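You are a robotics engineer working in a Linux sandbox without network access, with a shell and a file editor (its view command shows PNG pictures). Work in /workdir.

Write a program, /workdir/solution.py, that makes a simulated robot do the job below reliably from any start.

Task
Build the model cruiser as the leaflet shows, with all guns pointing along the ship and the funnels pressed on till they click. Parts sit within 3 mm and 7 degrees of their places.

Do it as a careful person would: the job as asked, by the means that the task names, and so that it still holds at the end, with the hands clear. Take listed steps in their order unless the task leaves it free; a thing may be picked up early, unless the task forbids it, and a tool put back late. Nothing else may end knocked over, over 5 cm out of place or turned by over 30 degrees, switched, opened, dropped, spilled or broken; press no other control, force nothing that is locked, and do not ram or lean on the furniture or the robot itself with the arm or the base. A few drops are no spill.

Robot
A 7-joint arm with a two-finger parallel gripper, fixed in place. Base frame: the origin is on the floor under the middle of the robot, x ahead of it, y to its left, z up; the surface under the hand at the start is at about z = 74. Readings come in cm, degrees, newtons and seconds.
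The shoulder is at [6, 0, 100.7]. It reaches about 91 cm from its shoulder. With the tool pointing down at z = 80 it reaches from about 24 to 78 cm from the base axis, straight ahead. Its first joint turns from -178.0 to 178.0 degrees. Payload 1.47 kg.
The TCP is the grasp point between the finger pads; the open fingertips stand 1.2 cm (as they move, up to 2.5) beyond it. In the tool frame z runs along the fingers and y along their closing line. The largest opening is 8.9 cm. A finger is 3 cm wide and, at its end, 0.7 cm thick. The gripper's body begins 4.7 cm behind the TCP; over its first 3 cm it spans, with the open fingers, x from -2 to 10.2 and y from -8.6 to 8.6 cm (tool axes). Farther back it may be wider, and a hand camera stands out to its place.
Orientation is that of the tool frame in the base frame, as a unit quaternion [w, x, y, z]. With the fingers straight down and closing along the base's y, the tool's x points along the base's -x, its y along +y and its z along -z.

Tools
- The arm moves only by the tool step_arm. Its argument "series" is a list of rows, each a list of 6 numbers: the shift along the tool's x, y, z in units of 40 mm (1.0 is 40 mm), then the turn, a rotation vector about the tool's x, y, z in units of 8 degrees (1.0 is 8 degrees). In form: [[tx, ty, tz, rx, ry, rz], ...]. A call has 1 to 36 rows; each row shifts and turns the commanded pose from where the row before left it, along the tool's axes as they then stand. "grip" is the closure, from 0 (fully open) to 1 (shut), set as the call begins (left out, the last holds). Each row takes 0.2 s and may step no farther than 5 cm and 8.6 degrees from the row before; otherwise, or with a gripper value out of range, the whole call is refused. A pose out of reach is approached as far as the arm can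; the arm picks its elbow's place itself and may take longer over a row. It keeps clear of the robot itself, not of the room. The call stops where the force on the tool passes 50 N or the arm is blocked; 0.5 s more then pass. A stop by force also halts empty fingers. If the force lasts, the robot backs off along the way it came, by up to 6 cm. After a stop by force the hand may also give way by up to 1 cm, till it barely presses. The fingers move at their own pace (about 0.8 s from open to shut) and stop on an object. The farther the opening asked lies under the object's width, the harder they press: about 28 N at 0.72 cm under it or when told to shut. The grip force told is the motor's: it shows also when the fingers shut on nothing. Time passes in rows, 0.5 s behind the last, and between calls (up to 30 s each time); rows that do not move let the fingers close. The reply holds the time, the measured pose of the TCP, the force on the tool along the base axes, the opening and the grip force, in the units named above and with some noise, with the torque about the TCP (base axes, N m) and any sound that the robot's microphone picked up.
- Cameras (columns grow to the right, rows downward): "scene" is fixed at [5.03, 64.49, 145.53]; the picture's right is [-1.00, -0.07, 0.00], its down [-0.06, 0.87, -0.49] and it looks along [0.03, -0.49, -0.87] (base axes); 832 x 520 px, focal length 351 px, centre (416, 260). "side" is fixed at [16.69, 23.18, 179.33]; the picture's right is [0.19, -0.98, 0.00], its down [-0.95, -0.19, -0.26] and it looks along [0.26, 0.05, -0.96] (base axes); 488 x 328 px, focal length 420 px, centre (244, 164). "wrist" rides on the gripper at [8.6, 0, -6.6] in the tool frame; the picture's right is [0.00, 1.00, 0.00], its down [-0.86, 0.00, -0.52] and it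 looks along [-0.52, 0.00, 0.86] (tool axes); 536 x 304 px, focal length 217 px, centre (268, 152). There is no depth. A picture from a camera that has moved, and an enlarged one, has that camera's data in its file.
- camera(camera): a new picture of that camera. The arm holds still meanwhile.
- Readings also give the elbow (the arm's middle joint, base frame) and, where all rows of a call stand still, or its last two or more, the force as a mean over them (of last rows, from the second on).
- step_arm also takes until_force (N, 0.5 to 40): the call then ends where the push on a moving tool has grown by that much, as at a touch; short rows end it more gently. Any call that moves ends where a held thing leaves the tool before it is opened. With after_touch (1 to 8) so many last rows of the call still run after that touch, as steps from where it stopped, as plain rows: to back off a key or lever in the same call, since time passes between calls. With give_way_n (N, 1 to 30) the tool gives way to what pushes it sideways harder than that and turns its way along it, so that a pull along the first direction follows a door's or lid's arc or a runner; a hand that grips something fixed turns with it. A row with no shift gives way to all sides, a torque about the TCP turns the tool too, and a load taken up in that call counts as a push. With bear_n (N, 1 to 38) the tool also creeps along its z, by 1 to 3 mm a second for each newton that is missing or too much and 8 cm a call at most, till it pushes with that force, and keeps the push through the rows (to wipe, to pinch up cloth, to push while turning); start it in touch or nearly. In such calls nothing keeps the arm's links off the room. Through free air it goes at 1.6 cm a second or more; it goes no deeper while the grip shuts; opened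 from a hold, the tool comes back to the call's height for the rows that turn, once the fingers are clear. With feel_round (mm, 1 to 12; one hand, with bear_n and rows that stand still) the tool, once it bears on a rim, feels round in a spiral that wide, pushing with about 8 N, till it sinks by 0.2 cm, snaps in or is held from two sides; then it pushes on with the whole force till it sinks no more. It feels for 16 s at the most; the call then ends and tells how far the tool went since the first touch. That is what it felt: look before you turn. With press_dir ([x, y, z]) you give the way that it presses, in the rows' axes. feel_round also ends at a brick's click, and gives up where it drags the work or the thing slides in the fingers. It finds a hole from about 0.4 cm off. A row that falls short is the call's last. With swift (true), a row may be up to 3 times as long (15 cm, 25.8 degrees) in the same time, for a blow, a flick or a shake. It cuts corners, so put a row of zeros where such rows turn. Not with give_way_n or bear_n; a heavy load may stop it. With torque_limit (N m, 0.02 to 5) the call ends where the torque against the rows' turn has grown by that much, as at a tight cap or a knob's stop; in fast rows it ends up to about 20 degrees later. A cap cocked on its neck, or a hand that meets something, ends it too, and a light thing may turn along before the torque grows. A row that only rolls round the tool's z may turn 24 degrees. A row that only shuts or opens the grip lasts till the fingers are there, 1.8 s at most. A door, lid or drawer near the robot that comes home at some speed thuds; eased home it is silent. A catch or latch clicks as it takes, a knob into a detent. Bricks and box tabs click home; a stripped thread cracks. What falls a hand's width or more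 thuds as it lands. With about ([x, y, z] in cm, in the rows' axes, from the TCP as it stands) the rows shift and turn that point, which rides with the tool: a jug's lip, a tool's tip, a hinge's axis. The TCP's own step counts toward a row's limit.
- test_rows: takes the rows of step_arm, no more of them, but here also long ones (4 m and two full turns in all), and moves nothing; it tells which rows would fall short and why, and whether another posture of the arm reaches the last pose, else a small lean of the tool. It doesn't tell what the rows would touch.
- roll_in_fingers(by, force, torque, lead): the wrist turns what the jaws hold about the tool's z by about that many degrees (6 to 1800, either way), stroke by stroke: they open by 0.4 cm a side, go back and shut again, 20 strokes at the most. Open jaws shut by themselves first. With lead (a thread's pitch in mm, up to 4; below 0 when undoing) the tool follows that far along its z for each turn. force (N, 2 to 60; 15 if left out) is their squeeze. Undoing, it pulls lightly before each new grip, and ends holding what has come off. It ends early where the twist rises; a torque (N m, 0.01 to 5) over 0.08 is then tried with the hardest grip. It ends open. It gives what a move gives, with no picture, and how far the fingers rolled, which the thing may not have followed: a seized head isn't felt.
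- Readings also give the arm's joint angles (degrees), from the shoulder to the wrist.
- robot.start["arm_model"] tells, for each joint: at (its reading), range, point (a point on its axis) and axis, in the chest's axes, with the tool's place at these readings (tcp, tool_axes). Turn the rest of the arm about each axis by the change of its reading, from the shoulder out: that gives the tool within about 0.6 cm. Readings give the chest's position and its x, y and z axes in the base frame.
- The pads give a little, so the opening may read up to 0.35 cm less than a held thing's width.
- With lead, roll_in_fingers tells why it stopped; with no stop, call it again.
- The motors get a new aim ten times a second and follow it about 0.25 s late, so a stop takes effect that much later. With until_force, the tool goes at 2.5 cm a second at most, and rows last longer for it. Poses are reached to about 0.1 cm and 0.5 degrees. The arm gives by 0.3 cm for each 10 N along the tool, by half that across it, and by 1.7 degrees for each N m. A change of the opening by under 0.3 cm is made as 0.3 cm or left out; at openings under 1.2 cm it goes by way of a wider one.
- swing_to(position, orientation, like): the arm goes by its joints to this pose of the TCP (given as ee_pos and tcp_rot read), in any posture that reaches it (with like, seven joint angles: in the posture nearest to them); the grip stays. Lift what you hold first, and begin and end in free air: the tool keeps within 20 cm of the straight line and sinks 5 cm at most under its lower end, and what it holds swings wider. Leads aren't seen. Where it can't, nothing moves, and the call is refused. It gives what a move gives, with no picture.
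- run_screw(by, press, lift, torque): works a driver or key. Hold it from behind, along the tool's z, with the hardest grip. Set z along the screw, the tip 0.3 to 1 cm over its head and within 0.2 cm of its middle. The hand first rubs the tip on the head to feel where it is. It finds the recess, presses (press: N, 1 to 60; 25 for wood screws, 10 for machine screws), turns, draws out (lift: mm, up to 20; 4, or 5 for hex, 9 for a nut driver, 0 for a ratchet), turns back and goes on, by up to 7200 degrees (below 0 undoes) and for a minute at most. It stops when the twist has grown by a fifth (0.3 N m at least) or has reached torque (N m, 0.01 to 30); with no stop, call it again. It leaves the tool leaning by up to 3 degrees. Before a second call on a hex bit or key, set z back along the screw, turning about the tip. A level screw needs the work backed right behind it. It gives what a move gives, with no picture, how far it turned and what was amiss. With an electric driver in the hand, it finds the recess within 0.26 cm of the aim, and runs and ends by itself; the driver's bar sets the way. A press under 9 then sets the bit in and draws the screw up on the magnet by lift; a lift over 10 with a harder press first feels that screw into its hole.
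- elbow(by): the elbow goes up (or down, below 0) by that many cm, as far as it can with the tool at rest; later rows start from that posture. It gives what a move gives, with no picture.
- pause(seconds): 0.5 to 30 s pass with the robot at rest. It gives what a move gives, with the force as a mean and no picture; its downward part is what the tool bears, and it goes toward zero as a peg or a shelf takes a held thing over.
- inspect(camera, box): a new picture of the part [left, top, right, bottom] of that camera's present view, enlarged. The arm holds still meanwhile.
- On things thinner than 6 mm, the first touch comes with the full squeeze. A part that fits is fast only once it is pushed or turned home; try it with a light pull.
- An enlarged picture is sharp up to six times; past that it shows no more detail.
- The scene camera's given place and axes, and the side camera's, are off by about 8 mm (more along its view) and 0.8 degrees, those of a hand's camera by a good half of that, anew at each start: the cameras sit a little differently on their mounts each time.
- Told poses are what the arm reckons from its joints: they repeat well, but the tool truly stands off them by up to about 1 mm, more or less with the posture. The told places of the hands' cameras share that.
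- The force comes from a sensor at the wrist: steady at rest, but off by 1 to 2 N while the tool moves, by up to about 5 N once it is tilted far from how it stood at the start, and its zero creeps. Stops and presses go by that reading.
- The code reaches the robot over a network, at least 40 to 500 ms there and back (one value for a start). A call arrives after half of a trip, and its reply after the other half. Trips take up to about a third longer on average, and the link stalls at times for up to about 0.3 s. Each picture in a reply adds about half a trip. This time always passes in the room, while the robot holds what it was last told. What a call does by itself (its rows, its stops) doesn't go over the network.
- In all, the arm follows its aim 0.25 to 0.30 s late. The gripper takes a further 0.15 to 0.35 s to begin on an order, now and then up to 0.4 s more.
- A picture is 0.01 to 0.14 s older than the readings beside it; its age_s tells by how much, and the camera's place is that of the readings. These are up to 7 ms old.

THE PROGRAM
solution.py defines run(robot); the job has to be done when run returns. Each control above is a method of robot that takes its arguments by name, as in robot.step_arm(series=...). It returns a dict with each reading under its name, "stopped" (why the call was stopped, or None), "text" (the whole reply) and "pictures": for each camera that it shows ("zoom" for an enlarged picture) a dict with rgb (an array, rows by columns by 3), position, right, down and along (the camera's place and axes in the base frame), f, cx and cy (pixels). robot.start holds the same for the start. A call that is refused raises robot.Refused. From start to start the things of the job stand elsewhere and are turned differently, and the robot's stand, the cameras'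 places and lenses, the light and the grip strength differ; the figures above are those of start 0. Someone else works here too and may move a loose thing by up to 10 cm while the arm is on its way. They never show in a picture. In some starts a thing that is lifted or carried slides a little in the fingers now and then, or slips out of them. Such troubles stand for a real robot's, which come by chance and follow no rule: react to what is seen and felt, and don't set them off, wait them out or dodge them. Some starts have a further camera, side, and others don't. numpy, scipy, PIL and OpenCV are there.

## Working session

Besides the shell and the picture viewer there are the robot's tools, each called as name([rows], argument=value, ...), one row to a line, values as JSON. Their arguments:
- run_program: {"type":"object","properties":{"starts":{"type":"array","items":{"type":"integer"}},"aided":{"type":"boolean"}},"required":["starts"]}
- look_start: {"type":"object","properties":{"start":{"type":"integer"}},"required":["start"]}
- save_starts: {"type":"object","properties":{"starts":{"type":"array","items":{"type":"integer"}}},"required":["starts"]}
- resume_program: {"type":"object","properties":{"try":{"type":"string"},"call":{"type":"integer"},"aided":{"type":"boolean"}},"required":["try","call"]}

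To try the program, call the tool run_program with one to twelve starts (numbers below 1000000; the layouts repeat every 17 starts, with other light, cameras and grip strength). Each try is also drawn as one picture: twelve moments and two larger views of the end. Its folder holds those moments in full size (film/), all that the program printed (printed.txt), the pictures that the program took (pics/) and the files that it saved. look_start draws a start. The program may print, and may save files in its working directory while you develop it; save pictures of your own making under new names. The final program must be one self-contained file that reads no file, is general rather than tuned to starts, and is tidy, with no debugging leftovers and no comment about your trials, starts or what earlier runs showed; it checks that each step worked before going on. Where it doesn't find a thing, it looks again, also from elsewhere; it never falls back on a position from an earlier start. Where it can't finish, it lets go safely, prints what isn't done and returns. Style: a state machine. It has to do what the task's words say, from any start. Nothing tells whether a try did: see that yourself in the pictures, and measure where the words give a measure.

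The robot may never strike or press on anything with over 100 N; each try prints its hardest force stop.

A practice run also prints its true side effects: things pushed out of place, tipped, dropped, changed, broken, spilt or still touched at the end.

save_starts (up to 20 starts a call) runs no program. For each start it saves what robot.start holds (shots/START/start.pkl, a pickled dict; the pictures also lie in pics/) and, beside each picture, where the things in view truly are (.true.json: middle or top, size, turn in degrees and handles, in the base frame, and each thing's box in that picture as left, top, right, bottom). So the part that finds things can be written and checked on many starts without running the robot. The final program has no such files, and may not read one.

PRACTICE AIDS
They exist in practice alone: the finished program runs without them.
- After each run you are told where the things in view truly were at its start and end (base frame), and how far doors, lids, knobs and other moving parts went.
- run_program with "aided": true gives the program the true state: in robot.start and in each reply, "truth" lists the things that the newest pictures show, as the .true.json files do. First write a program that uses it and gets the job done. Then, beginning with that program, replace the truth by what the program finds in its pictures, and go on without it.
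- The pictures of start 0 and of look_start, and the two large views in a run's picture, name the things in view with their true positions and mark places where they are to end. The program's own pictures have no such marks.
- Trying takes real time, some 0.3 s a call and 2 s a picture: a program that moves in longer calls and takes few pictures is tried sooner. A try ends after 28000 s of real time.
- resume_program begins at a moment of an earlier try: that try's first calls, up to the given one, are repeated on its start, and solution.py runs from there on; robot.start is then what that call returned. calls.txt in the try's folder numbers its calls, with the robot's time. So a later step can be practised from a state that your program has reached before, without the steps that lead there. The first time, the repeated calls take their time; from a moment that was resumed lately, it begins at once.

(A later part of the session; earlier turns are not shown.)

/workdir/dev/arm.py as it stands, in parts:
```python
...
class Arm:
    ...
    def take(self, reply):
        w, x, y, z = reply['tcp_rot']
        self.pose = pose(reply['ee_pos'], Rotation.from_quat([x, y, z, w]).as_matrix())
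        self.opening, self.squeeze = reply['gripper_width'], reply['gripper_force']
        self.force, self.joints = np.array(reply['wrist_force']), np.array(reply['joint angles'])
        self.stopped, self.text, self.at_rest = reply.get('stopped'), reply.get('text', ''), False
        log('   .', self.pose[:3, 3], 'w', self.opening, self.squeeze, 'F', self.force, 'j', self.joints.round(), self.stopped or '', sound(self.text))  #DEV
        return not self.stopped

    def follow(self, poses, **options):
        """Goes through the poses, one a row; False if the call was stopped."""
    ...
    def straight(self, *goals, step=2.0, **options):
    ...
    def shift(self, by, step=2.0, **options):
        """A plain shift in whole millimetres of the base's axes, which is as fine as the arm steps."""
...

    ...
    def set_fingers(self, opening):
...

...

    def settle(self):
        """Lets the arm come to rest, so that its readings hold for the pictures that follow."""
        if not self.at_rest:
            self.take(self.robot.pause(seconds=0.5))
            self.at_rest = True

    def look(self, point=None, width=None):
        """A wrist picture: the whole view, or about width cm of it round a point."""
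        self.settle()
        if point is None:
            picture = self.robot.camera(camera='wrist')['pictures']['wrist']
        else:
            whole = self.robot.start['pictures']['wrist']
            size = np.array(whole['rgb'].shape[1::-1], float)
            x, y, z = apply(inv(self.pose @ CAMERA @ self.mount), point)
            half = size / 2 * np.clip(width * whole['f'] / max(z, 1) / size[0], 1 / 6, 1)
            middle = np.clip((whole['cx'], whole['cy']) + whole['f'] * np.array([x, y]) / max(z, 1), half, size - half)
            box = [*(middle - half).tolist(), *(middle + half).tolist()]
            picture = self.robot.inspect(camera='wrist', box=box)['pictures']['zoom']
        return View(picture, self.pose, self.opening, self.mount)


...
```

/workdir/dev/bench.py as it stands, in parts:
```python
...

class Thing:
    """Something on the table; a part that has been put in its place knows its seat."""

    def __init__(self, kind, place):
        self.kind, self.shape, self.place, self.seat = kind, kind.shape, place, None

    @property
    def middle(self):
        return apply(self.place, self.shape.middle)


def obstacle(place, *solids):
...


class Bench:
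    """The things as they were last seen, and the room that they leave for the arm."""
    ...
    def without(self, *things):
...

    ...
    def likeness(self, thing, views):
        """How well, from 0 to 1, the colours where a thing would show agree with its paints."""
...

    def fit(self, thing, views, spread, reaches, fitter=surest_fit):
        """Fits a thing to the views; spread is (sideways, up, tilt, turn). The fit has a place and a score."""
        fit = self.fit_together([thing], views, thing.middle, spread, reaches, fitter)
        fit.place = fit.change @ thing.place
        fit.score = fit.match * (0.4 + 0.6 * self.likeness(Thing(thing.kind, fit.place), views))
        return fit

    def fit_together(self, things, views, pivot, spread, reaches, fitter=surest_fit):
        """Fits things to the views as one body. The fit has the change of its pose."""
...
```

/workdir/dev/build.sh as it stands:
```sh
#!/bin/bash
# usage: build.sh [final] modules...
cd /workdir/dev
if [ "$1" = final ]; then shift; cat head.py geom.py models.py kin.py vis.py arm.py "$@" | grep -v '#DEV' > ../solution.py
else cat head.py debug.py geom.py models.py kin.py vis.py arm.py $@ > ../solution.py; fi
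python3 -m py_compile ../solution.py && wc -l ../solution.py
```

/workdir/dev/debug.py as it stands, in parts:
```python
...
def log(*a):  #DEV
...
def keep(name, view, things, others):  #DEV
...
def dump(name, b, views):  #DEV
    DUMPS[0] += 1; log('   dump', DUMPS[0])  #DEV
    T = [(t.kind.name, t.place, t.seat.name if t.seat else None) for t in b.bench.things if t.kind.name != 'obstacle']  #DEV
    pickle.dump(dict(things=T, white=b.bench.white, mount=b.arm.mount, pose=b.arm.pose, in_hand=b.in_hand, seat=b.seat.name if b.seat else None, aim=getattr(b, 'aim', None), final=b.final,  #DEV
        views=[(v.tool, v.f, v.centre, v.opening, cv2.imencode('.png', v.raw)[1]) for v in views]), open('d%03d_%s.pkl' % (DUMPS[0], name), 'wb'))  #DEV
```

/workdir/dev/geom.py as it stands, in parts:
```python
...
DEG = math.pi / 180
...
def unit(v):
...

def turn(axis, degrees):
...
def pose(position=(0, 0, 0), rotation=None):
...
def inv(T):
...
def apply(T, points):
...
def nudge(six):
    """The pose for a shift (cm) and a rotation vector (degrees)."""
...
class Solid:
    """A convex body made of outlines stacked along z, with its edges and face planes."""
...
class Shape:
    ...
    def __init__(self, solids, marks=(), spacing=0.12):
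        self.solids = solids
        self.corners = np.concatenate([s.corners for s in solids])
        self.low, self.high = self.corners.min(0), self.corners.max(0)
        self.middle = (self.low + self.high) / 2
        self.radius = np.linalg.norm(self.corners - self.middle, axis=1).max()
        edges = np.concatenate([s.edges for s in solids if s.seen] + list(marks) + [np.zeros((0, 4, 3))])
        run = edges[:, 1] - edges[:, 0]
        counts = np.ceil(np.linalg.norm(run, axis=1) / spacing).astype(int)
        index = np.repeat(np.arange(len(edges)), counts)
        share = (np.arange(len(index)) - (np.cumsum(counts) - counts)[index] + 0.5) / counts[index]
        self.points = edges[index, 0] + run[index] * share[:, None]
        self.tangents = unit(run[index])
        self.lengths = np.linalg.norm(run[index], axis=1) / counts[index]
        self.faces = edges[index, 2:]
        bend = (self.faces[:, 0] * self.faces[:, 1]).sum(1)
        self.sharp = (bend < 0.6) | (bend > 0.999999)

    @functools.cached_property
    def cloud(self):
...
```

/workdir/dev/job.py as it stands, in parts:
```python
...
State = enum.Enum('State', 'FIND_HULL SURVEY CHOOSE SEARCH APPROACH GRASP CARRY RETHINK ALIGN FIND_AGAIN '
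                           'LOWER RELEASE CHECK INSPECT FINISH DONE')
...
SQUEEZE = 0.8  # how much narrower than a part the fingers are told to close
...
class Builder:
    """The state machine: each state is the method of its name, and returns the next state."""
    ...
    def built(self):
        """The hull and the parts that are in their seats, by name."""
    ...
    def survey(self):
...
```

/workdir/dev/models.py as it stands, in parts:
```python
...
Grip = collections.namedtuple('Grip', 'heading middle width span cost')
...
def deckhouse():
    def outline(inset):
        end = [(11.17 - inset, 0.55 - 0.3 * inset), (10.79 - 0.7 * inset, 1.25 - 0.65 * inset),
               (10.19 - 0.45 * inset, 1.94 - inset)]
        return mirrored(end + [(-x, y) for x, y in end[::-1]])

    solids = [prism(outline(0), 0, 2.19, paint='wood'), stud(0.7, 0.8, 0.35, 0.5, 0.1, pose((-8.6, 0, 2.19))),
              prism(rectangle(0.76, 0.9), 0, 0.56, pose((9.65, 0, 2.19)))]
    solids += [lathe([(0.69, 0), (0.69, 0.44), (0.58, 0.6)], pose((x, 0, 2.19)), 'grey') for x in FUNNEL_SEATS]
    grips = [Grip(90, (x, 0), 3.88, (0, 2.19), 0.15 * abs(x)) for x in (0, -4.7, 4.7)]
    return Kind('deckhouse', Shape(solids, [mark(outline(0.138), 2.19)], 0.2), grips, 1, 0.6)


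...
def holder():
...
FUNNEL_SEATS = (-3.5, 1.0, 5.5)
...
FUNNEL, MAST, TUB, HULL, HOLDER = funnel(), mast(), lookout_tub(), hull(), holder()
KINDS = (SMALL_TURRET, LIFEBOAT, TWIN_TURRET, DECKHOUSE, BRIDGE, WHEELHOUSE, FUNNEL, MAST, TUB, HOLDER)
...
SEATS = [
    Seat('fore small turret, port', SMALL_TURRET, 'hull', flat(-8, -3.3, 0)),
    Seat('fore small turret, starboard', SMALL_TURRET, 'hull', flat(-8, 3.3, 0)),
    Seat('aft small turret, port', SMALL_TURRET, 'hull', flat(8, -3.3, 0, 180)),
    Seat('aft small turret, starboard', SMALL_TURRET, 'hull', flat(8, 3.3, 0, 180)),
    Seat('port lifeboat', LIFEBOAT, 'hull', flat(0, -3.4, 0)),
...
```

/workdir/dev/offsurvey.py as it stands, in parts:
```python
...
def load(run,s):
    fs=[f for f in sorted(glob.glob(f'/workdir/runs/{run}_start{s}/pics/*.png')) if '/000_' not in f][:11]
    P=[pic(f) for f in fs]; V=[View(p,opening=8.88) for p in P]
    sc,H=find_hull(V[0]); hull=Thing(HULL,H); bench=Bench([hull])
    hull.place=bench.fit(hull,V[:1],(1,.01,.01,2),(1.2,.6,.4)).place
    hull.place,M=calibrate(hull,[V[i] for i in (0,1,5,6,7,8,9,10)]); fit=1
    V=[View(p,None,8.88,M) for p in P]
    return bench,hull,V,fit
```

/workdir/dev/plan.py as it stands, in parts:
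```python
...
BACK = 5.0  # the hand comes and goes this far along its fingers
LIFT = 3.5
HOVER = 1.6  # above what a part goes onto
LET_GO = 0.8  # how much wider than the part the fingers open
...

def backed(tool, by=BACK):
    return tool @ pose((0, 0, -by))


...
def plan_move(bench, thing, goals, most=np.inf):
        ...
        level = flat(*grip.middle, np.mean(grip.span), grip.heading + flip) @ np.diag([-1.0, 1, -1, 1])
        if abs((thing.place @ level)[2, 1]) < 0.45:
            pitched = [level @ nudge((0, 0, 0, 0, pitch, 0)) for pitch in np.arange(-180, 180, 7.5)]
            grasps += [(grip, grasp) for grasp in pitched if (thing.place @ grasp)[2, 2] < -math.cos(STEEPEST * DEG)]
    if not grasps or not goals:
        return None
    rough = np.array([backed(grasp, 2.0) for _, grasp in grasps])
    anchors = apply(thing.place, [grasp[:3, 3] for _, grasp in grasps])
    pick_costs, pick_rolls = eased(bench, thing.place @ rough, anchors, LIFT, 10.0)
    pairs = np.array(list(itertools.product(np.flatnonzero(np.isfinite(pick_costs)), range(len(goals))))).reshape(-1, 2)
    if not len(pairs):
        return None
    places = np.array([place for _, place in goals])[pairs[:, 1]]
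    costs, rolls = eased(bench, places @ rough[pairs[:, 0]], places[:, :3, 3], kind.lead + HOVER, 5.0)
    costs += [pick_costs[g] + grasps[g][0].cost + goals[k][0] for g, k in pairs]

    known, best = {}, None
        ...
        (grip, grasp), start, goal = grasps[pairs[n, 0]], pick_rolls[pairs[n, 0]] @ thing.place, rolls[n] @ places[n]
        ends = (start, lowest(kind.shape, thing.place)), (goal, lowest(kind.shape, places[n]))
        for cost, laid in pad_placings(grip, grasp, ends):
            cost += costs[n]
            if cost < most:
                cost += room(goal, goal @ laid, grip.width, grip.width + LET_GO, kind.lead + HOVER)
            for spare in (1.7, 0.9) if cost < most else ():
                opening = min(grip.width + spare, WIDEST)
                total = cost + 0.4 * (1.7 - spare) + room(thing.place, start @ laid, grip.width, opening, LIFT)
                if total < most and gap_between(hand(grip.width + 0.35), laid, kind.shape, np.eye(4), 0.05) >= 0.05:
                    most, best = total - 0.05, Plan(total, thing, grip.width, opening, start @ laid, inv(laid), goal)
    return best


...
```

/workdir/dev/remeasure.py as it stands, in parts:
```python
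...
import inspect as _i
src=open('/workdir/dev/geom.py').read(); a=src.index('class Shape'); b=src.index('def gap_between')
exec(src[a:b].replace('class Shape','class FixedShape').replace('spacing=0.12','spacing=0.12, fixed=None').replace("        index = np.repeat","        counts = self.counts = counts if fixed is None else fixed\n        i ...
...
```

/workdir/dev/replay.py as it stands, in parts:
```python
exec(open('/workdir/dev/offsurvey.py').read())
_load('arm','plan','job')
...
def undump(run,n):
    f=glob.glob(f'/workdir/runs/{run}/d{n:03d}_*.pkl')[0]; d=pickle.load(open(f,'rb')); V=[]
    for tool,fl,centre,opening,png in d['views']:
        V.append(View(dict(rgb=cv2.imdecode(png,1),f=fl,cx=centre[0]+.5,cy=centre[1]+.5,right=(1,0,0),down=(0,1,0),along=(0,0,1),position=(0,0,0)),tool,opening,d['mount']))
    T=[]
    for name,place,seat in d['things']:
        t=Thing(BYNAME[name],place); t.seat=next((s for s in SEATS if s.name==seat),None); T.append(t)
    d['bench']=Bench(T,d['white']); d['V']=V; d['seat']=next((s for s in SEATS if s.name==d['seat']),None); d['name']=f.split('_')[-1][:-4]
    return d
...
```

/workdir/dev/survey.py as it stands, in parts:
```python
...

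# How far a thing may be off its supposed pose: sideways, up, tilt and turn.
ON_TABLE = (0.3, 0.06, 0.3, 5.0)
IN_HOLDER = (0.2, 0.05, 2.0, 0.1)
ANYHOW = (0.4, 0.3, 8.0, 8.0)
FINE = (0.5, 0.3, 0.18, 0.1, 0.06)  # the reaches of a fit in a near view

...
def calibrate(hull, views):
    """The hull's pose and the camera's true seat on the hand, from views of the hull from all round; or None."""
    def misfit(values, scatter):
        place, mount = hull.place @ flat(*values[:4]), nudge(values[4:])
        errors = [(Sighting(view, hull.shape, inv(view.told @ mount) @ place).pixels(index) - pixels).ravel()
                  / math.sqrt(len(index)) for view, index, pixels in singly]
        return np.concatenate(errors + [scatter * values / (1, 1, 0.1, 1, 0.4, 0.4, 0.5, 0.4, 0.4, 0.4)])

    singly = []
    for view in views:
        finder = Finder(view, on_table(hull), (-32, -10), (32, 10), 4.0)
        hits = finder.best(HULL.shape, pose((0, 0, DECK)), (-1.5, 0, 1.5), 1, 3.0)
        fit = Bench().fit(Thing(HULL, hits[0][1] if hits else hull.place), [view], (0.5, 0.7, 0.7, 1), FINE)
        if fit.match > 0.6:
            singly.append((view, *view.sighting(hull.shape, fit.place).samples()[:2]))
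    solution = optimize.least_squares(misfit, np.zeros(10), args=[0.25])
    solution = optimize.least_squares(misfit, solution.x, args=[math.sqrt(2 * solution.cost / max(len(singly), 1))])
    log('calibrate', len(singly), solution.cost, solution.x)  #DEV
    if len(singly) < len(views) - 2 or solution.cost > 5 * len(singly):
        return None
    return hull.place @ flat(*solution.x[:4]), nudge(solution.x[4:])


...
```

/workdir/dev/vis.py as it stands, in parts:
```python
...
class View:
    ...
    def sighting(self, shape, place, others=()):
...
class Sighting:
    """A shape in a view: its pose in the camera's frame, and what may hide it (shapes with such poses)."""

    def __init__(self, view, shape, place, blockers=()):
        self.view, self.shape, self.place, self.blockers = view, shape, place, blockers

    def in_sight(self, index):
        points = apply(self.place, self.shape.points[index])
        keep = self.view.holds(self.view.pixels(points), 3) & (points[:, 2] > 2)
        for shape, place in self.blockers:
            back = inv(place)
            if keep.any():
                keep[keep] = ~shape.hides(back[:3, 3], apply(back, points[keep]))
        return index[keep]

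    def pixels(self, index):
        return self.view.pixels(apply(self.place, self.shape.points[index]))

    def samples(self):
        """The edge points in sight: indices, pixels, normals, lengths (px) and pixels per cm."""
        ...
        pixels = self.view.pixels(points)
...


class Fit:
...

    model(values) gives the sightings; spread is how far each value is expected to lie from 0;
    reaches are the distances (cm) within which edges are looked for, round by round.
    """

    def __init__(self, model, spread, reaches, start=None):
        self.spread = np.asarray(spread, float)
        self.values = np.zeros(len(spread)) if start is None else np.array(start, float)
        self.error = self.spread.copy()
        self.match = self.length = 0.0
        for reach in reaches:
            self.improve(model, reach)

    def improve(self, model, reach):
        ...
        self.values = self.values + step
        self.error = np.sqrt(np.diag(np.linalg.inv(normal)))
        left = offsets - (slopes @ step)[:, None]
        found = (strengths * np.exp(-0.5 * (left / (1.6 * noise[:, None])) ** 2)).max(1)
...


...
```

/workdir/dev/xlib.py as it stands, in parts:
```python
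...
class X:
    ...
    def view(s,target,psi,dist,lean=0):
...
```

View /workdir/v/m.png

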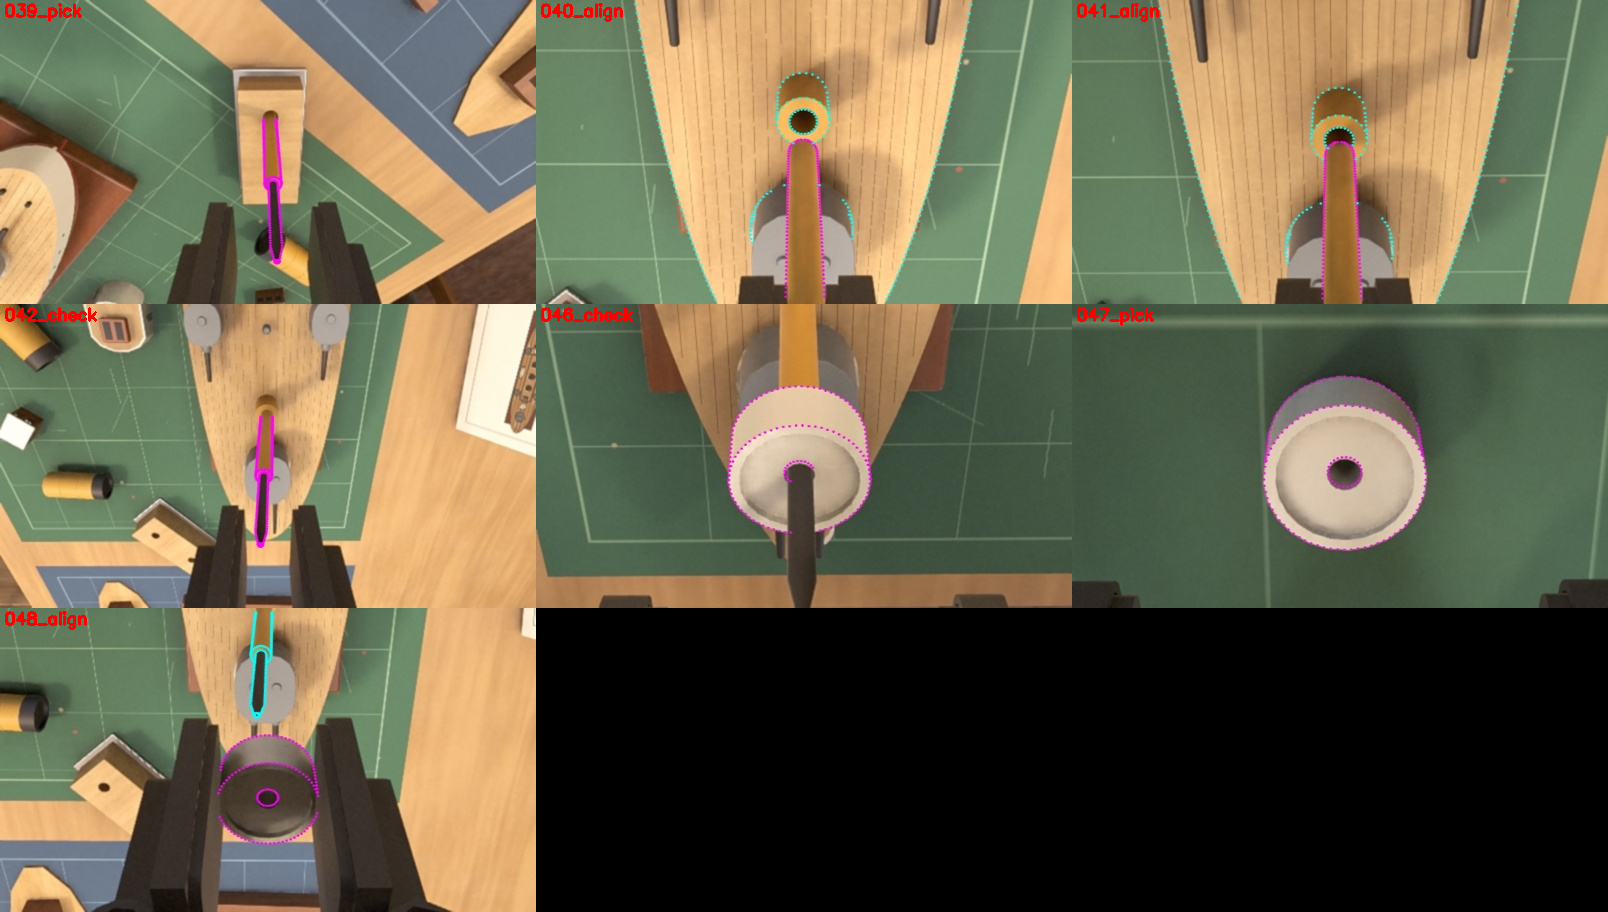

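```bash
cd /workdir && cat > dev/e4.py <<'E'
def run(robot):
    b = Builder(robot)
    b.given_up = {s.name for s in SEATS if s.name not in ('fore mast', 'fore lookout tub')}
    old = b.check
    rng = np.random.default_rng(1)
    def check():
        state = old()
        arm, thing = b.arm, b.plan.thing
        down = backed(arm.pose, -BACK)
        mast = b.built()['fore mast']
        def lean():
            v = [arm.look(apply(mast.place, (0, 0, 8)), 20)]
            f = b.bench.without(mast).fit_together([mast], v, mast.place[:3, 3], (0.03, 0.02, 2, 0.1), FINE)
            return f.match, (inv(arm.pose) @ f.change @ mast.place)[:2, 2] / DEG
        log('LEAN0', thing.kind.name, *lean())
        for k in range(12):
            arm.straight(down, step=0.7)
            arm.set_fingers(b.plan.width - SQUEEZE)
            w = arm.opening
            off = rng.normal(0, 0.07, 2)
            arm.shift(np.r_[off, -0.1 * (k % 4 > 1)])
            F = arm.force.copy()
            if k % 2:
                arm.set_fingers(w + 0.3); w2 = arm.opening
                arm.take(robot.pause(seconds=1.0))
            else: w2 = 0
            arm.set_fingers(w + LET_GO + 0.4)
            arm.straight(backed(down, 1.5), backed(down), step=1.0)
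            log('LEAN', thing.kind.name, 'staged' if k % 2 else 'direct', w2, off, F, *lean())
        return state
    b.check = check
    b.run()
E
dev/build.sh bench.py survey.py plan.py job.py e4.py
```

```text
1793 ../solution.py
```

run_program(starts=[26,3])

```text
start 26: the program ran to its end; ended at 445 s after 297 calls; force stops 0; side effects: none; picture: runs/020_start26/film.png
truly, at the start (base frame, cm): cruiser hull middle [44.2, 48.8, 78.3], turned -45.0 degrees; small turret middle [37.6, 67.4, 74.7], turned -44.0 degrees; small turret middle [14.4, 56.0, 74.7], turned 27.0 degrees; small turret middle [29.5, 32.5, 74.7], turned 133.0 degrees; small turret middle [28.8, 39.6, 74.7], turned -48.0 degrees; twin turret middle [6.8, 50.5, 74.8], turned 4.0 degrees; lifeboat middle [20.5, 51.7, 74.7], turned 98.0 degrees; twin turret middle [52.1, 11.5, 74.8], turned -140.0 degrees; lifeboat middle [68.2, 41.2, 74.7], turned -12.0 degrees; deckhouse middle [36.9, 41.8, 75.4], turned -47.0 degrees; bridge middle [14.9, 47.6, 75.0], turned -145.0 degrees; wheelhouse middle [41.8, 21.3, 74.9], turned 5.0 degrees; mast middle [58.1, 17.4, 80.5], turned -67.0 degrees; lookout tub middle [36.1, 23.3, 74.6], turned 92.0 degrees; mast middle [62.5, 19.3, 80.5], turned -67.0 degrees; lookout tub middle [23.8, 68.8, 74.6], turned 108.0 degrees
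truly, at the end (base frame, cm): cruiser hull middle [44.2, 48.8, 78.3], turned -45.0 degrees; small turret middle [37.6, 67.4, 74.7], turned -44.0 degrees; small turret middle [14.4, 56.0, 74.7], turned 27.0 degrees; small turret middle [29.5, 32.5, 74.7], turned 133.0 degrees; small turret middle [28.8, 39.6, 74.7], turned -48.0 degrees; twin turret middle [6.8, 50.5, 74.8], turned 4.0 degrees; lifeboat middle [20.5, 51.7, 74.7], turned 98.0 degrees; twin turret middle [52.1, 11.5, 74.8], turned -140.0 degrees; lifeboat middle [68.2, 41.2, 74.7], turned -12.0 degrees; deckhouse middle [36.9, 41.8, 75.4], turned -47.0 degrees; bridge middle [14.9, 47.6, 75.0], turned -145.0 degrees; wheelhouse middle [41.8, 21.3, 74.9], turned 5.0 degrees; mast middle [35.0, 58.1, 87.1], turned -136.0 degrees; lookout tub middle [35.0, 58.1, 89.8], turned 0.0 degrees; lookout tub middle [23.8, 68.8, 74.6], turned 108.0 degrees; funnel middle [17.5, 38.6, 75.2], turned 4.0 degrees
Not done: fore small turret, port, fore small turret, starboard, aft small turret, port, aft small turret, starboard, port lifeboat, starboard lifeboat, fore twin turret, aft twin turret, deckhouse, bridge, wheelhouse, fore funnel, middle funnel, aft funnel, aft mast, aft lookout tub

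start 3: the program ran to its end; ended at 520 s after 278 calls; force stops 0; side effects: none; picture: runs/020_start3/film.png
truly, at the start (base frame, cm): cruiser hull middle [51.3, 48.8, 78.3], turned -45.0 degrees; small turret middle [27.2, 52.1, 74.7], turned -173.0 degrees; small turret middle [23.7, 46.1, 74.7], turned -38.0 degrees; small turret middle [47.2, 22.2, 74.7], turned 26.0 degrees; small turret middle [81.4, 26.3, 74.7], turned 164.0 degrees; twin turret middle [21.2, 60.0, 74.8], turned 128.0 degrees; lifeboat middle [37.6, 25.6, 74.7], turned -6.0 degrees; twin turret middle [70.7, 16.6, 74.8], turned 115.0 degrees; lifeboat middle [25.9, 38.3, 74.7], turned -23.0 degrees; deckhouse middle [42.8, 43.3, 75.4], turned -42.0 degrees; bridge middle [14.7, 52.2, 75.0], turned 129.0 degrees; wheelhouse middle [31.6, 40.2, 74.9], turned 91.0 degrees; mast middle [61.4, 19.4, 80.5], turned -41.0 degrees; lookout tub middle [36.6, 37.9, 74.6], turned -109.0 degrees; mast middle [64.5, 23.0, 80.5], turned -41.0 degrees; lookout tub middle [30.3, 48.0, 74.6], turned -124.0 degrees
truly, at the end (base frame, cm): cruiser hull middle [51.3, 48.8, 78.3], turned -45.0 degrees; small turret middle [27.2, 52.1, 74.7], turned -173.0 degrees; small turret middle [23.7, 46.1, 74.7], turned -38.0 degrees; small turret middle [47.2, 22.2, 74.7], turned 26.0 degrees; small turret middle [81.4, 26.3, 74.7], turned 164.0 degrees; twin turret middle [21.2, 60.0, 74.8], turned 128.0 degrees; lifeboat middle [37.6, 25.6, 74.7], turned -6.0 degrees; twin turret middle [70.7, 16.6, 74.8], turned 115.0 degrees; lifeboat middle [25.9, 38.3, 74.7], turned -23.0 degrees; deckhouse middle [42.8, 43.3, 75.4], turned -42.0 degrees; bridge middle [14.7, 52.2, 75.0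], turned 129.0 degrees; wheelhouse middle [31.6, 40.2, 74.9], turned 91.0 degrees; mast middle [42.0, 58.1, 87.1], turned 106.0 degrees; lookout tub middle [36.6, 37.9, 74.6], turned -109.0 degrees; mast middle [64.5, 23.0, 80.5], turned -41.0 degrees; lookout tub middle [42.0, 58.1, 89.8], turned 97.0 degrees
Not done: fore small turret, port, fore small turret, starboard, aft small turret, port, aft small turret, starboard, port lifeboat, starboard lifeboat, fore twin turret, aft twin turret, deckhouse, bridge, wheelhouse, fore funnel, middle funnel, aft funnel, aft mast, aft lookout tub
```

```bash
cd /workdir && dev/lg 020 'LEAN|DOWN|DROP'
```

```text
=== /workdir/runs/020_start26
DOWN 0.082 [-0.1 -0.4  0.8] True 
LEAN0 mast 0.869 [-0.84 -0.28]
LEAN mast direct 0 [0.02 0.06] [ 0.  -0.2  0.3] 0.866 [-0.79 -0.42]
LEAN mast staged 0.99 [ 0.02 -0.09] [1.5 1.6 0.1] 0.88 [-0.48 -0.3 ]
LEAN mast direct 0 [0.06 0.03] [-0.5 -0.4  2.2] 0.87 [-0.65 -0.44]
LEAN mast staged 0.99 [-0.04  0.04] [0.1 1.6 1.7] 0.867 [-0.75 -0.28]
LEAN mast direct 0 [0.03 0.02] [ 1.7 -0.9  0.3] 0.862 [-0.79 -0.17]
LEAN mast staged 0.99 [0.   0.04] [0.2 0.  0.3] 0.878 [-0.41 -0.43]
LEAN mast direct 0 [-0.05 -0.01] [1.3 0.2 1.2] 0.875 [-0.7  -0.15]
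LEAN mast staged 0.99 [-0.03  0.04] [ 0.2 -0.1  0.2] 0.864 [-0.53 -0.39]
LEAN mast direct 0 [ 0.   -0.02] [0.3 0.3 0.3] 0.876 [-0.57 -0.29]
LEAN mast staged 0.99 [-0.05 -0.02] [0.2 0.1 0.2] 0.877 [-0.66 -0.31]
LEAN mast direct 0 [ 0.   -0.02] [0.1 0.1 2. ] 0.864 [-0.46 -0.17]
LEAN mast staged 0.99 [0.09 0.07] [-0.3 -1.4  2.2] 0.86 [-0.53 -0.84]
DOWN 0.06 [-0.4  0.   5.2] False 
LEAN0 lookout tub 0.851 [-7.41 -0.13]
LEAN lookout tub direct 0 [-0.19 -0.13] [0.1 0.1 0.6] 0.828 [-7.08 -0.11]
LEAN lookout tub staged 2.52 [-0.01 -0.03] [ 0.  -0.1  0.4] 0.839 [-6.92 -0.1 ]
LEAN lookout tub direct 0 [0.01 0.02] [0.1 0.  2.2] 0.83 [-7.08 -0.25]
LEAN lookout tub staged 2.52 [ 0.15 -0.08] [0.2 0.  1.6] 0.829 [-7.49 -0.23]
LEAN lookout tub direct 0 [-0.03  0.14] [ 0.1 -0.1  0.4] 0.837 [-6.89 -0.01]
LEAN lookout tub staged 2.52 [0.05 0.05] [0.2 0.  0.5] 0.831 [-6.76 -0.02]
LEAN lookout tub direct 0 [-0.04 -0.12] [0.1 0.2 2.2] 0.819 [-7.05 -0.21]
LEAN lookout tub staged 2.52 [0.01 0.01] [ 0.  -0.2  1.9] 0.847 [-6.98 -0.18]
LEAN lookout tub direct 0 [-0.09 -0.05] [0.3 0.1 0.5] 0.846 [-7.19 -0.23]
LEAN lookout tub staged 2.52 [-0.01 -0.07] [ 0.2 -0.1  0.5] 0.845 [-6.82 -0.16]
LEAN lookout tub direct 0 [-0.01  0.01] [0.1 0.  2. ] 0.844 [-7.21 -0.14]
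LEAN lookout tub staged 2.52 [ 0.   -0.04] [ 0.  -0.1  2.8] 0.839 [-7.23  0.12]
=== /workdir/runs/020_start3
DOWN 0.052 [-1.4 -0.4  4.1] False 
LEAN0 mast 0.945 [-7.54 -0.18]
LEAN mast direct 0 [0.02 0.06] [-0.1 -0.4  0.3] 0.93 [-8.86 -1.66]
LEAN mast staged 0.99 [ 0.02 -0.09] [0.6 0.9 0.4] 0.945 [-6.8  -0.17]
LEAN mast direct 0 [0.06 0.03] [-0.1 -0.3  2.9] 0.922 [-7.19 -0.37]
LEAN mast staged 0.99 [-0.04  0.04] [-0.3 -0.3  2.2] 0.936 [-7.09 -0.04]
LEAN mast direct 0 [0.03 0.02] [-0.1 -0.4  0.5] 0.95 [-7.48  0.07]
LEAN mast staged 0.99 [0.   0.04] [ 0.2 -0.1  0.5] 0.944 [-7.26 -0.08]
LEAN mast direct 0 [-0.05 -0.01] [ 0.3 -0.6  2.2] 0.936 [-7.07 -0.18]
LEAN mast staged 0.99 [-0.03  0.04] [-0.1 -0.6  0.7] 0.937 [-7.54 -0.21]
LEAN mast direct 0 [ 0.   -0.02] [0.2 0.4 0.2] 0.949 [-7.4  -0.08]
LEAN mast staged 0.99 [-0.05 -0.02] [ 1.3 -0.4  0.1] 0.932 [-7.19 -0.23]
LEAN mast direct 0 [ 0.   -0.02] [-0.1 -0.5  2.2] 0.94 [-7.23 -0.19]
LEAN mast staged 0.99 [0.09 0.07] [-1.3 -1.8  2.6] 0.951 [-7.76 -0.08]
DOWN 0.079 [-0.2 -0.4  1. ] True 
LEAN0 lookout tub 0.811 [ 7.01 -0.26]
LEAN lookout tub direct 0 [-0.19 -0.13] [-0.2 -0.1  0.3] 0.818 [ 6.78 -0.28]
LEAN lookout tub staged 2.4 [-0.01 -0.03] [-0.1 -0.1  0.3] 0.811 [ 7.01 -0.07]
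LEAN lookout tub direct 0 [0.01 0.02] [-0.4 -0.6  1.8] 0.813 [ 6.94 -0.31]
LEAN lookout tub staged 2.4 [ 0.15 -0.08] [ 0.  -0.1  1.5] 0.834 [6.88 0.35]
LEAN lookout tub direct 0 [-0.03  0.14] [-0.3 -0.4  0.5] 0.814 [ 6.93 -0.08]
LEAN lookout tub staged 2.37 [0.05 0.05] [-0.2 -0.2  0.6] 0.809 [ 6.94 -0.31]
LEAN lookout tub direct 0 [-0.04 -0.12] [-0.1 -0.3  1.2] 0.805 [ 7.03 -0.45]
LEAN lookout tub staged 2.37 [0.01 0.01] [-0.1 -0.6  1.6] 0.802 [ 7.07 -0.33]
LEAN lookout tub direct 0 [-0.09 -0.05] [ 0.3 -0.2 -0.2] 0.815 [ 6.79 -0.23]
LEAN lookout tub staged 2.37 [-0.01 -0.07] [ 0.3 -0.5 -0.3] 0.809 [ 6.78 -0.1 ]
LEAN lookout tub direct 0 [-0.01  0.01] [ 0.  -0.6  2. ] 0.825 [ 6.86 -0.24]
LEAN lookout tub staged 2.37 [ 0.   -0.04] [ 0.  -0.3  1.4] 0.82 [ 6.94 -0.24]
```

```bash
cd /workdir
python3 - <<'E'
def sub(f, a, b, n=1):
    s=open(f).read(); assert s.count(a)==n,(f,a,s.count(a)); open(f,'w').write(s.replace(a,b))
# geometry: outward directions for the swell
sub('dev/geom.py','''        self.sharp = (bend < 0.6) | (bend > 0.999999)
''','''        self.sharp = (bend < 0.6) | (bend > 0.999999)
        self.outward = unit(self.faces.sum(1)) * (bend <= 0.999999)[:, None]
''')
sub('dev/vis.py','''    """A shape in a view: its pose in the camera's frame, and what may hide it (shapes with such poses)."""

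    def __init__(self, view, shape, place, blockers=()):
        self.view, self.shape, self.place, self.blockers = view, shape, place, blockers

    def in_sight(self, index):
        points = apply(self.place, self.shape.points[index])
''','''    """A shape in a view, with its pose in the camera's frame.

    blockers are the shapes, with such poses, that may hide it; swell is by how much blur makes it look fatter.
    """

    def __init__(self, view, shape, place, blockers=(), swell=0.0):
        self.view, self.shape, self.place, self.blockers, self.swell = view, shape, place, blockers, swell

    def points(self, index):
        return apply(self.place, self.shape.points[index] + self.swell * self.shape.outward[index])

    def in_sight(self, index):
        points = apply(self.place, self.shape.points[index])
''')
sub('dev/vis.py','''        return self.view.pixels(apply(self.place, self.shape.points[index]))
''','''        return self.view.pixels(self.points(index))
''')
sub('dev/vis.py','''        points = apply(self.place, self.shape.points[index])
        pixels = self.view.pixels(points)
''','''        points = self.points(index)
        pixels = self.view.pixels(points)
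''')
sub('dev/vis.py','''    def __init__(self, model, spread, reaches, start=None):
        self.spread = np.asarray(spread, float)
        self.values = np.zeros(len(spread)) if start is None else np.array(start, float)
        self.error = self.spread.copy()
        self.match = self.length = 0.0
''','''    def __init__(self, model, spread, reaches):
        self.spread, self.values = np.asarray(spread, float), np.zeros(len(spread))
        self.match = self.length = 0.0
''')
sub('dev/vis.py','''        self.error = np.sqrt(np.diag(np.linalg.inv(normal)))
''','')
sub('dev/vis.py','''    reaches are the distances (cm) within which edges are looked for, round by round.
''','''    reaches are the distances (cm) within which edges are looked for, round by round.
    Of the length (cm) of the edges that are in sight, the share match is found in the pictures.
''')
s=open('dev/bench.py').read()
a=s.index('    def fit(self, thing')
s=s[:a]+'''    def fit(self, thing, views, spread, reaches, fitter=surest_fit, frame=None):
        """Fits a thing to the views. The fit has its place, and a score that counts its colours too."""
        fit = self.fit_together([thing], views, pose(thing.middle) if frame is None else frame, spread, reaches, fitter)
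        fit.place = fit.change @ thing.place
        fit.score = fit.match * (0.4 + 0.6 * self.likeness(Thing(thing.kind, fit.place), views))
        return fit

    def fit_together(self, things, views, frame, spread, reaches, fitter=surest_fit):
        """Fits things to the views as one body that shifts and turns in a frame. The fit has the change of its pose."""
        sightings = [view.sighting(t.shape, t.place, self.without(t).things) for view in views for t in things]

        def model(values):
            change = frame @ nudge(values[:6]) @ inv(frame)
            changes = {view: inv(view.camera) @ change @ view.camera for view in views}
            return [Sighting(s.view, s.shape, changes[s.view] @ s.place, s.blockers, values[6]) for s in sightings]

        fit = fitter(model, spread + (SWELL,), reaches)
        fit.change = frame @ nudge(fit.values[:6]) @ inv(frame)
        fit.shift, fit.turn = np.linalg.norm(fit.values[:3]), np.linalg.norm(fit.values[3:6])
        return fit


'''
s=s.replace('''class Thing:
''','''SWELL = 0.015  # how much fatter or thinner than they are things may look


def play(sideways, up, tilt, twist):
    """How far a thing may be off its supposed pose, in cm and degrees, as the spread of a fit."""
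    return sideways, sideways, up, tilt, tilt, twist


class Thing:
''',1)
open('dev/bench.py','w').write(s)
sub('dev/survey.py','''# How far a thing may be off its supposed pose: sideways, up, tilt and turn.
ON_TABLE = (0.3, 0.06, 0.3, 5.0)
IN_HOLDER = (0.2, 0.05, 2.0, 0.1)
ANYHOW = (0.4, 0.3, 8.0, 8.0)
''','''ON_TABLE = play(0.3, 0.06, 0.3, 5.0)
IN_HOLDER = play(0.2, 0.05, 2.0, 0.1)
ANYHOW = play(0.4, 0.3, 8.0, 8.0)
LEVEL = play(1.0, 0.01, 0.01, 2.0)
''')
sub('dev/survey.py','(0.5, 0.7, 0.7, 1), FINE)','play(0.5, 0.7, 0.7, 1), FINE)')
sub('dev/offsurvey.py','(1,.01,.01,2)','LEVEL')
sub('dev/models.py','''    grips = [Grip(90, (x, 0), 3.88, (0, 2.19), 0.15 * abs(x)) for x in (0, -4.7, 4.7)]
''','''    grips = [Grip(90, (x, 0), 3.88, (0, 2.19), 0.15 * abs(x)) for x in (0, -4.7, 4.7)]
    grips += [Grip(0, (x + 2.25, 0), 5.88, (2.25, 2.7), 4.0) for x in FUNNEL_SEATS[:2]]  # across two funnel stubs
''')
sub('dev/plan.py','''def backed(tool''','''def lift_of(kind):
    return max(3.5, kind.lead + 0.8)


def backed(tool''')
sub('dev/plan.py','LIFT = 3.5\n','')
sub('dev/plan.py','anchors, LIFT, 10.0','anchors, lift_of(kind), 10.0')
sub('dev/plan.py','opening, LIFT)','opening, lift_of(kind))')
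sub('dev/arm.py','''        self.stopped, self.text, self.at_rest = reply.get('stopped'), reply.get('text', ''), False
''','''        self.stopped, self.heard, self.at_rest = reply.get('stopped'), str(reply.get('heard', '')), False
        self.text = reply.get('text', '')  #DEV
''')
sub('dev/arm.py','''    def settle(self):
        """Lets the arm come to rest, so that its readings hold for the pictures that follow."""
        if not self.at_rest:
            self.take(self.robot.pause(seconds=0.5))
            self.at_rest = True
''','''    def wait(self, seconds):
        self.take(self.robot.pause(seconds=seconds))
        self.at_rest = True
''')
sub('dev/arm.py','''        self.settle()
''','''        if not self.at_rest:
            self.wait(0.5)
''')
E
cat >> dev/debug.py <<'E'
RESUME = None  #DEV
class Counting:  #DEV
    def __init__(self, robot):  #DEV
        self.real, self.calls, self.Refused, self.start = robot, 0, robot.Refused, robot.start  #DEV
        if RESUME: self.start = dict(robot.pause(seconds=0.5), pictures={'wrist': dict(rgb=np.zeros((304, 536, 3)), f=216.8, cx=268., cy=152.)})  #DEV
    def __getattr__(self, name):  #DEV
        def call(**k):  #DEV
            self.calls += 1  #DEV
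            return getattr(self.real, name)(**k)  #DEV
        return call  #DEV
def plain(b):  #DEV
    T = [(t.kind.name, t.place, t.seat.name if t.seat else None, [s.__dict__ for s in t.shape.solids] if t.kind.name == 'obstacle' else None) for t in b.bench.things]  #DEV
    return dict(things=T, white=b.bench.white, mount=b.arm.mount, spots=b.spots, tries=b.tries, given_up=b.given_up)  #DEV
def things_of(d):  #DEV
    out = []  #DEV
    for name, place, seat, solids in d['things']:  #DEV
        if solids:  #DEV
            S = [Solid.__new__(Solid) for _ in solids]  #DEV
            for s, x in zip(S, solids): s.__dict__.update(x)  #DEV
            out.append(obstacle(place, *S))  #DEV
        else:  #DEV
            out.append(Thing(next(k for k in KINDS + (HULL,) if k.name == name), place)); out[-1].seat = next((s for s in SEATS if s.name == seat), None)  #DEV
    return out  #DEV
def checkpoint(b):  #DEV
    pickle.dump(plain(b), open('c%04d.pkl' % b.robot.calls, 'wb'))  #DEV
def restore(b):  #DEV
    d = pickle.loads(RESUME)  #DEV
    b.bench, b.arm.mount, b.spots, b.tries, b.given_up = Bench(things_of(d), d['white']), d['mount'], d['spots'], d['tries'], d['given_up']  #DEV
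    return State.CHOOSE  #DEV
E
python3 - <<'E'
s=open('/workdir/dev/debug.py').read()
a=s.index("    T = [(t.kind.name, t.place, t.seat.name if t.seat else None) for t"); b=s.index("        views=[(v.tool")
s=s[:a]+"    pickle.dump(dict(plain(b), pose=b.arm.pose, in_hand=b.in_hand, gripped=b.gripped, seat=b.seat.name if b.seat else None, aim=b.aim, final=b.final,  #DEV\n"+s[b:]
open('/workdir/dev/debug.py','w').write(s)
s=open('/workdir/dev/replay.py').read()
a=s.index("    T=[]"); b=s.index("    d['bench']")
s=s[:a]+"    T=things_of(d)\n"+s[b:]
s=s.replace("BYNAME=","src=open('/workdir/dev/debug.py').read(); exec(src[src.index('def sound'):])\ndef keep(*a): pass\ndef dump(*a): pass\nBYNAME=")
open('/workdir/dev/replay.py','w').write(s)
E
cat > dev/rs <<'E'
#!/usr/bin/env python3
# rs run call [extra modules]: build solution.py so that it resumes from that checkpoint
import sys,glob,os
f=glob.glob(f'/workdir/runs/{sys.argv[1]}/c{int(sys.argv[2]):04d}.pkl')[0]
os.system('/workdir/dev/build.sh bench.py survey.py plan.py job.py '+' '.join(sys.argv[3:]))
s=open('/workdir/solution.py').read().replace('RESUME = None','RESUME = %r'%open(f,'rb').read()); open('/workdir/solution.py','w').write(s)
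E
chmod +x dev/rs; grep -n "snap" -B3 -A3 runs/019_start0/calls.txt | head; grep -rn "heard" runs/019_start0/log.txt | head -8 | cut -c1-200
```

```text
814:  50.5    . [45.97 46.94 87.45] w 2.43 26.9 F [-5.7 -5.3 17.1] j [  21.   44.   17.   82.   41.   73. -121.]  heard: snap
815:  50.5 PRESS 0.031 [-5.7 -5.3 17.1] heard: snap
887:  53.8    . [49.21 43.77 87.12] w 2.43 27.5 F [-5.4 -6.6 17. ] j [  25.   51.    2.   72.   54.   88. -128.]  heard: snap
888:  53.8 PRESS 0.042 [-5.4 -6.6 17. ] heard: snap
959:  56.5    . [52.38 40.58 87.45] w 2.43 27.4 F [-3.8 -3.  16.4] j [  26.   49.   -2.   69.   48.   88. -126.]  heard: snap
960:  56.5 PRESS 0.052 [-3.8 -3.  16.4] heard: snap
```

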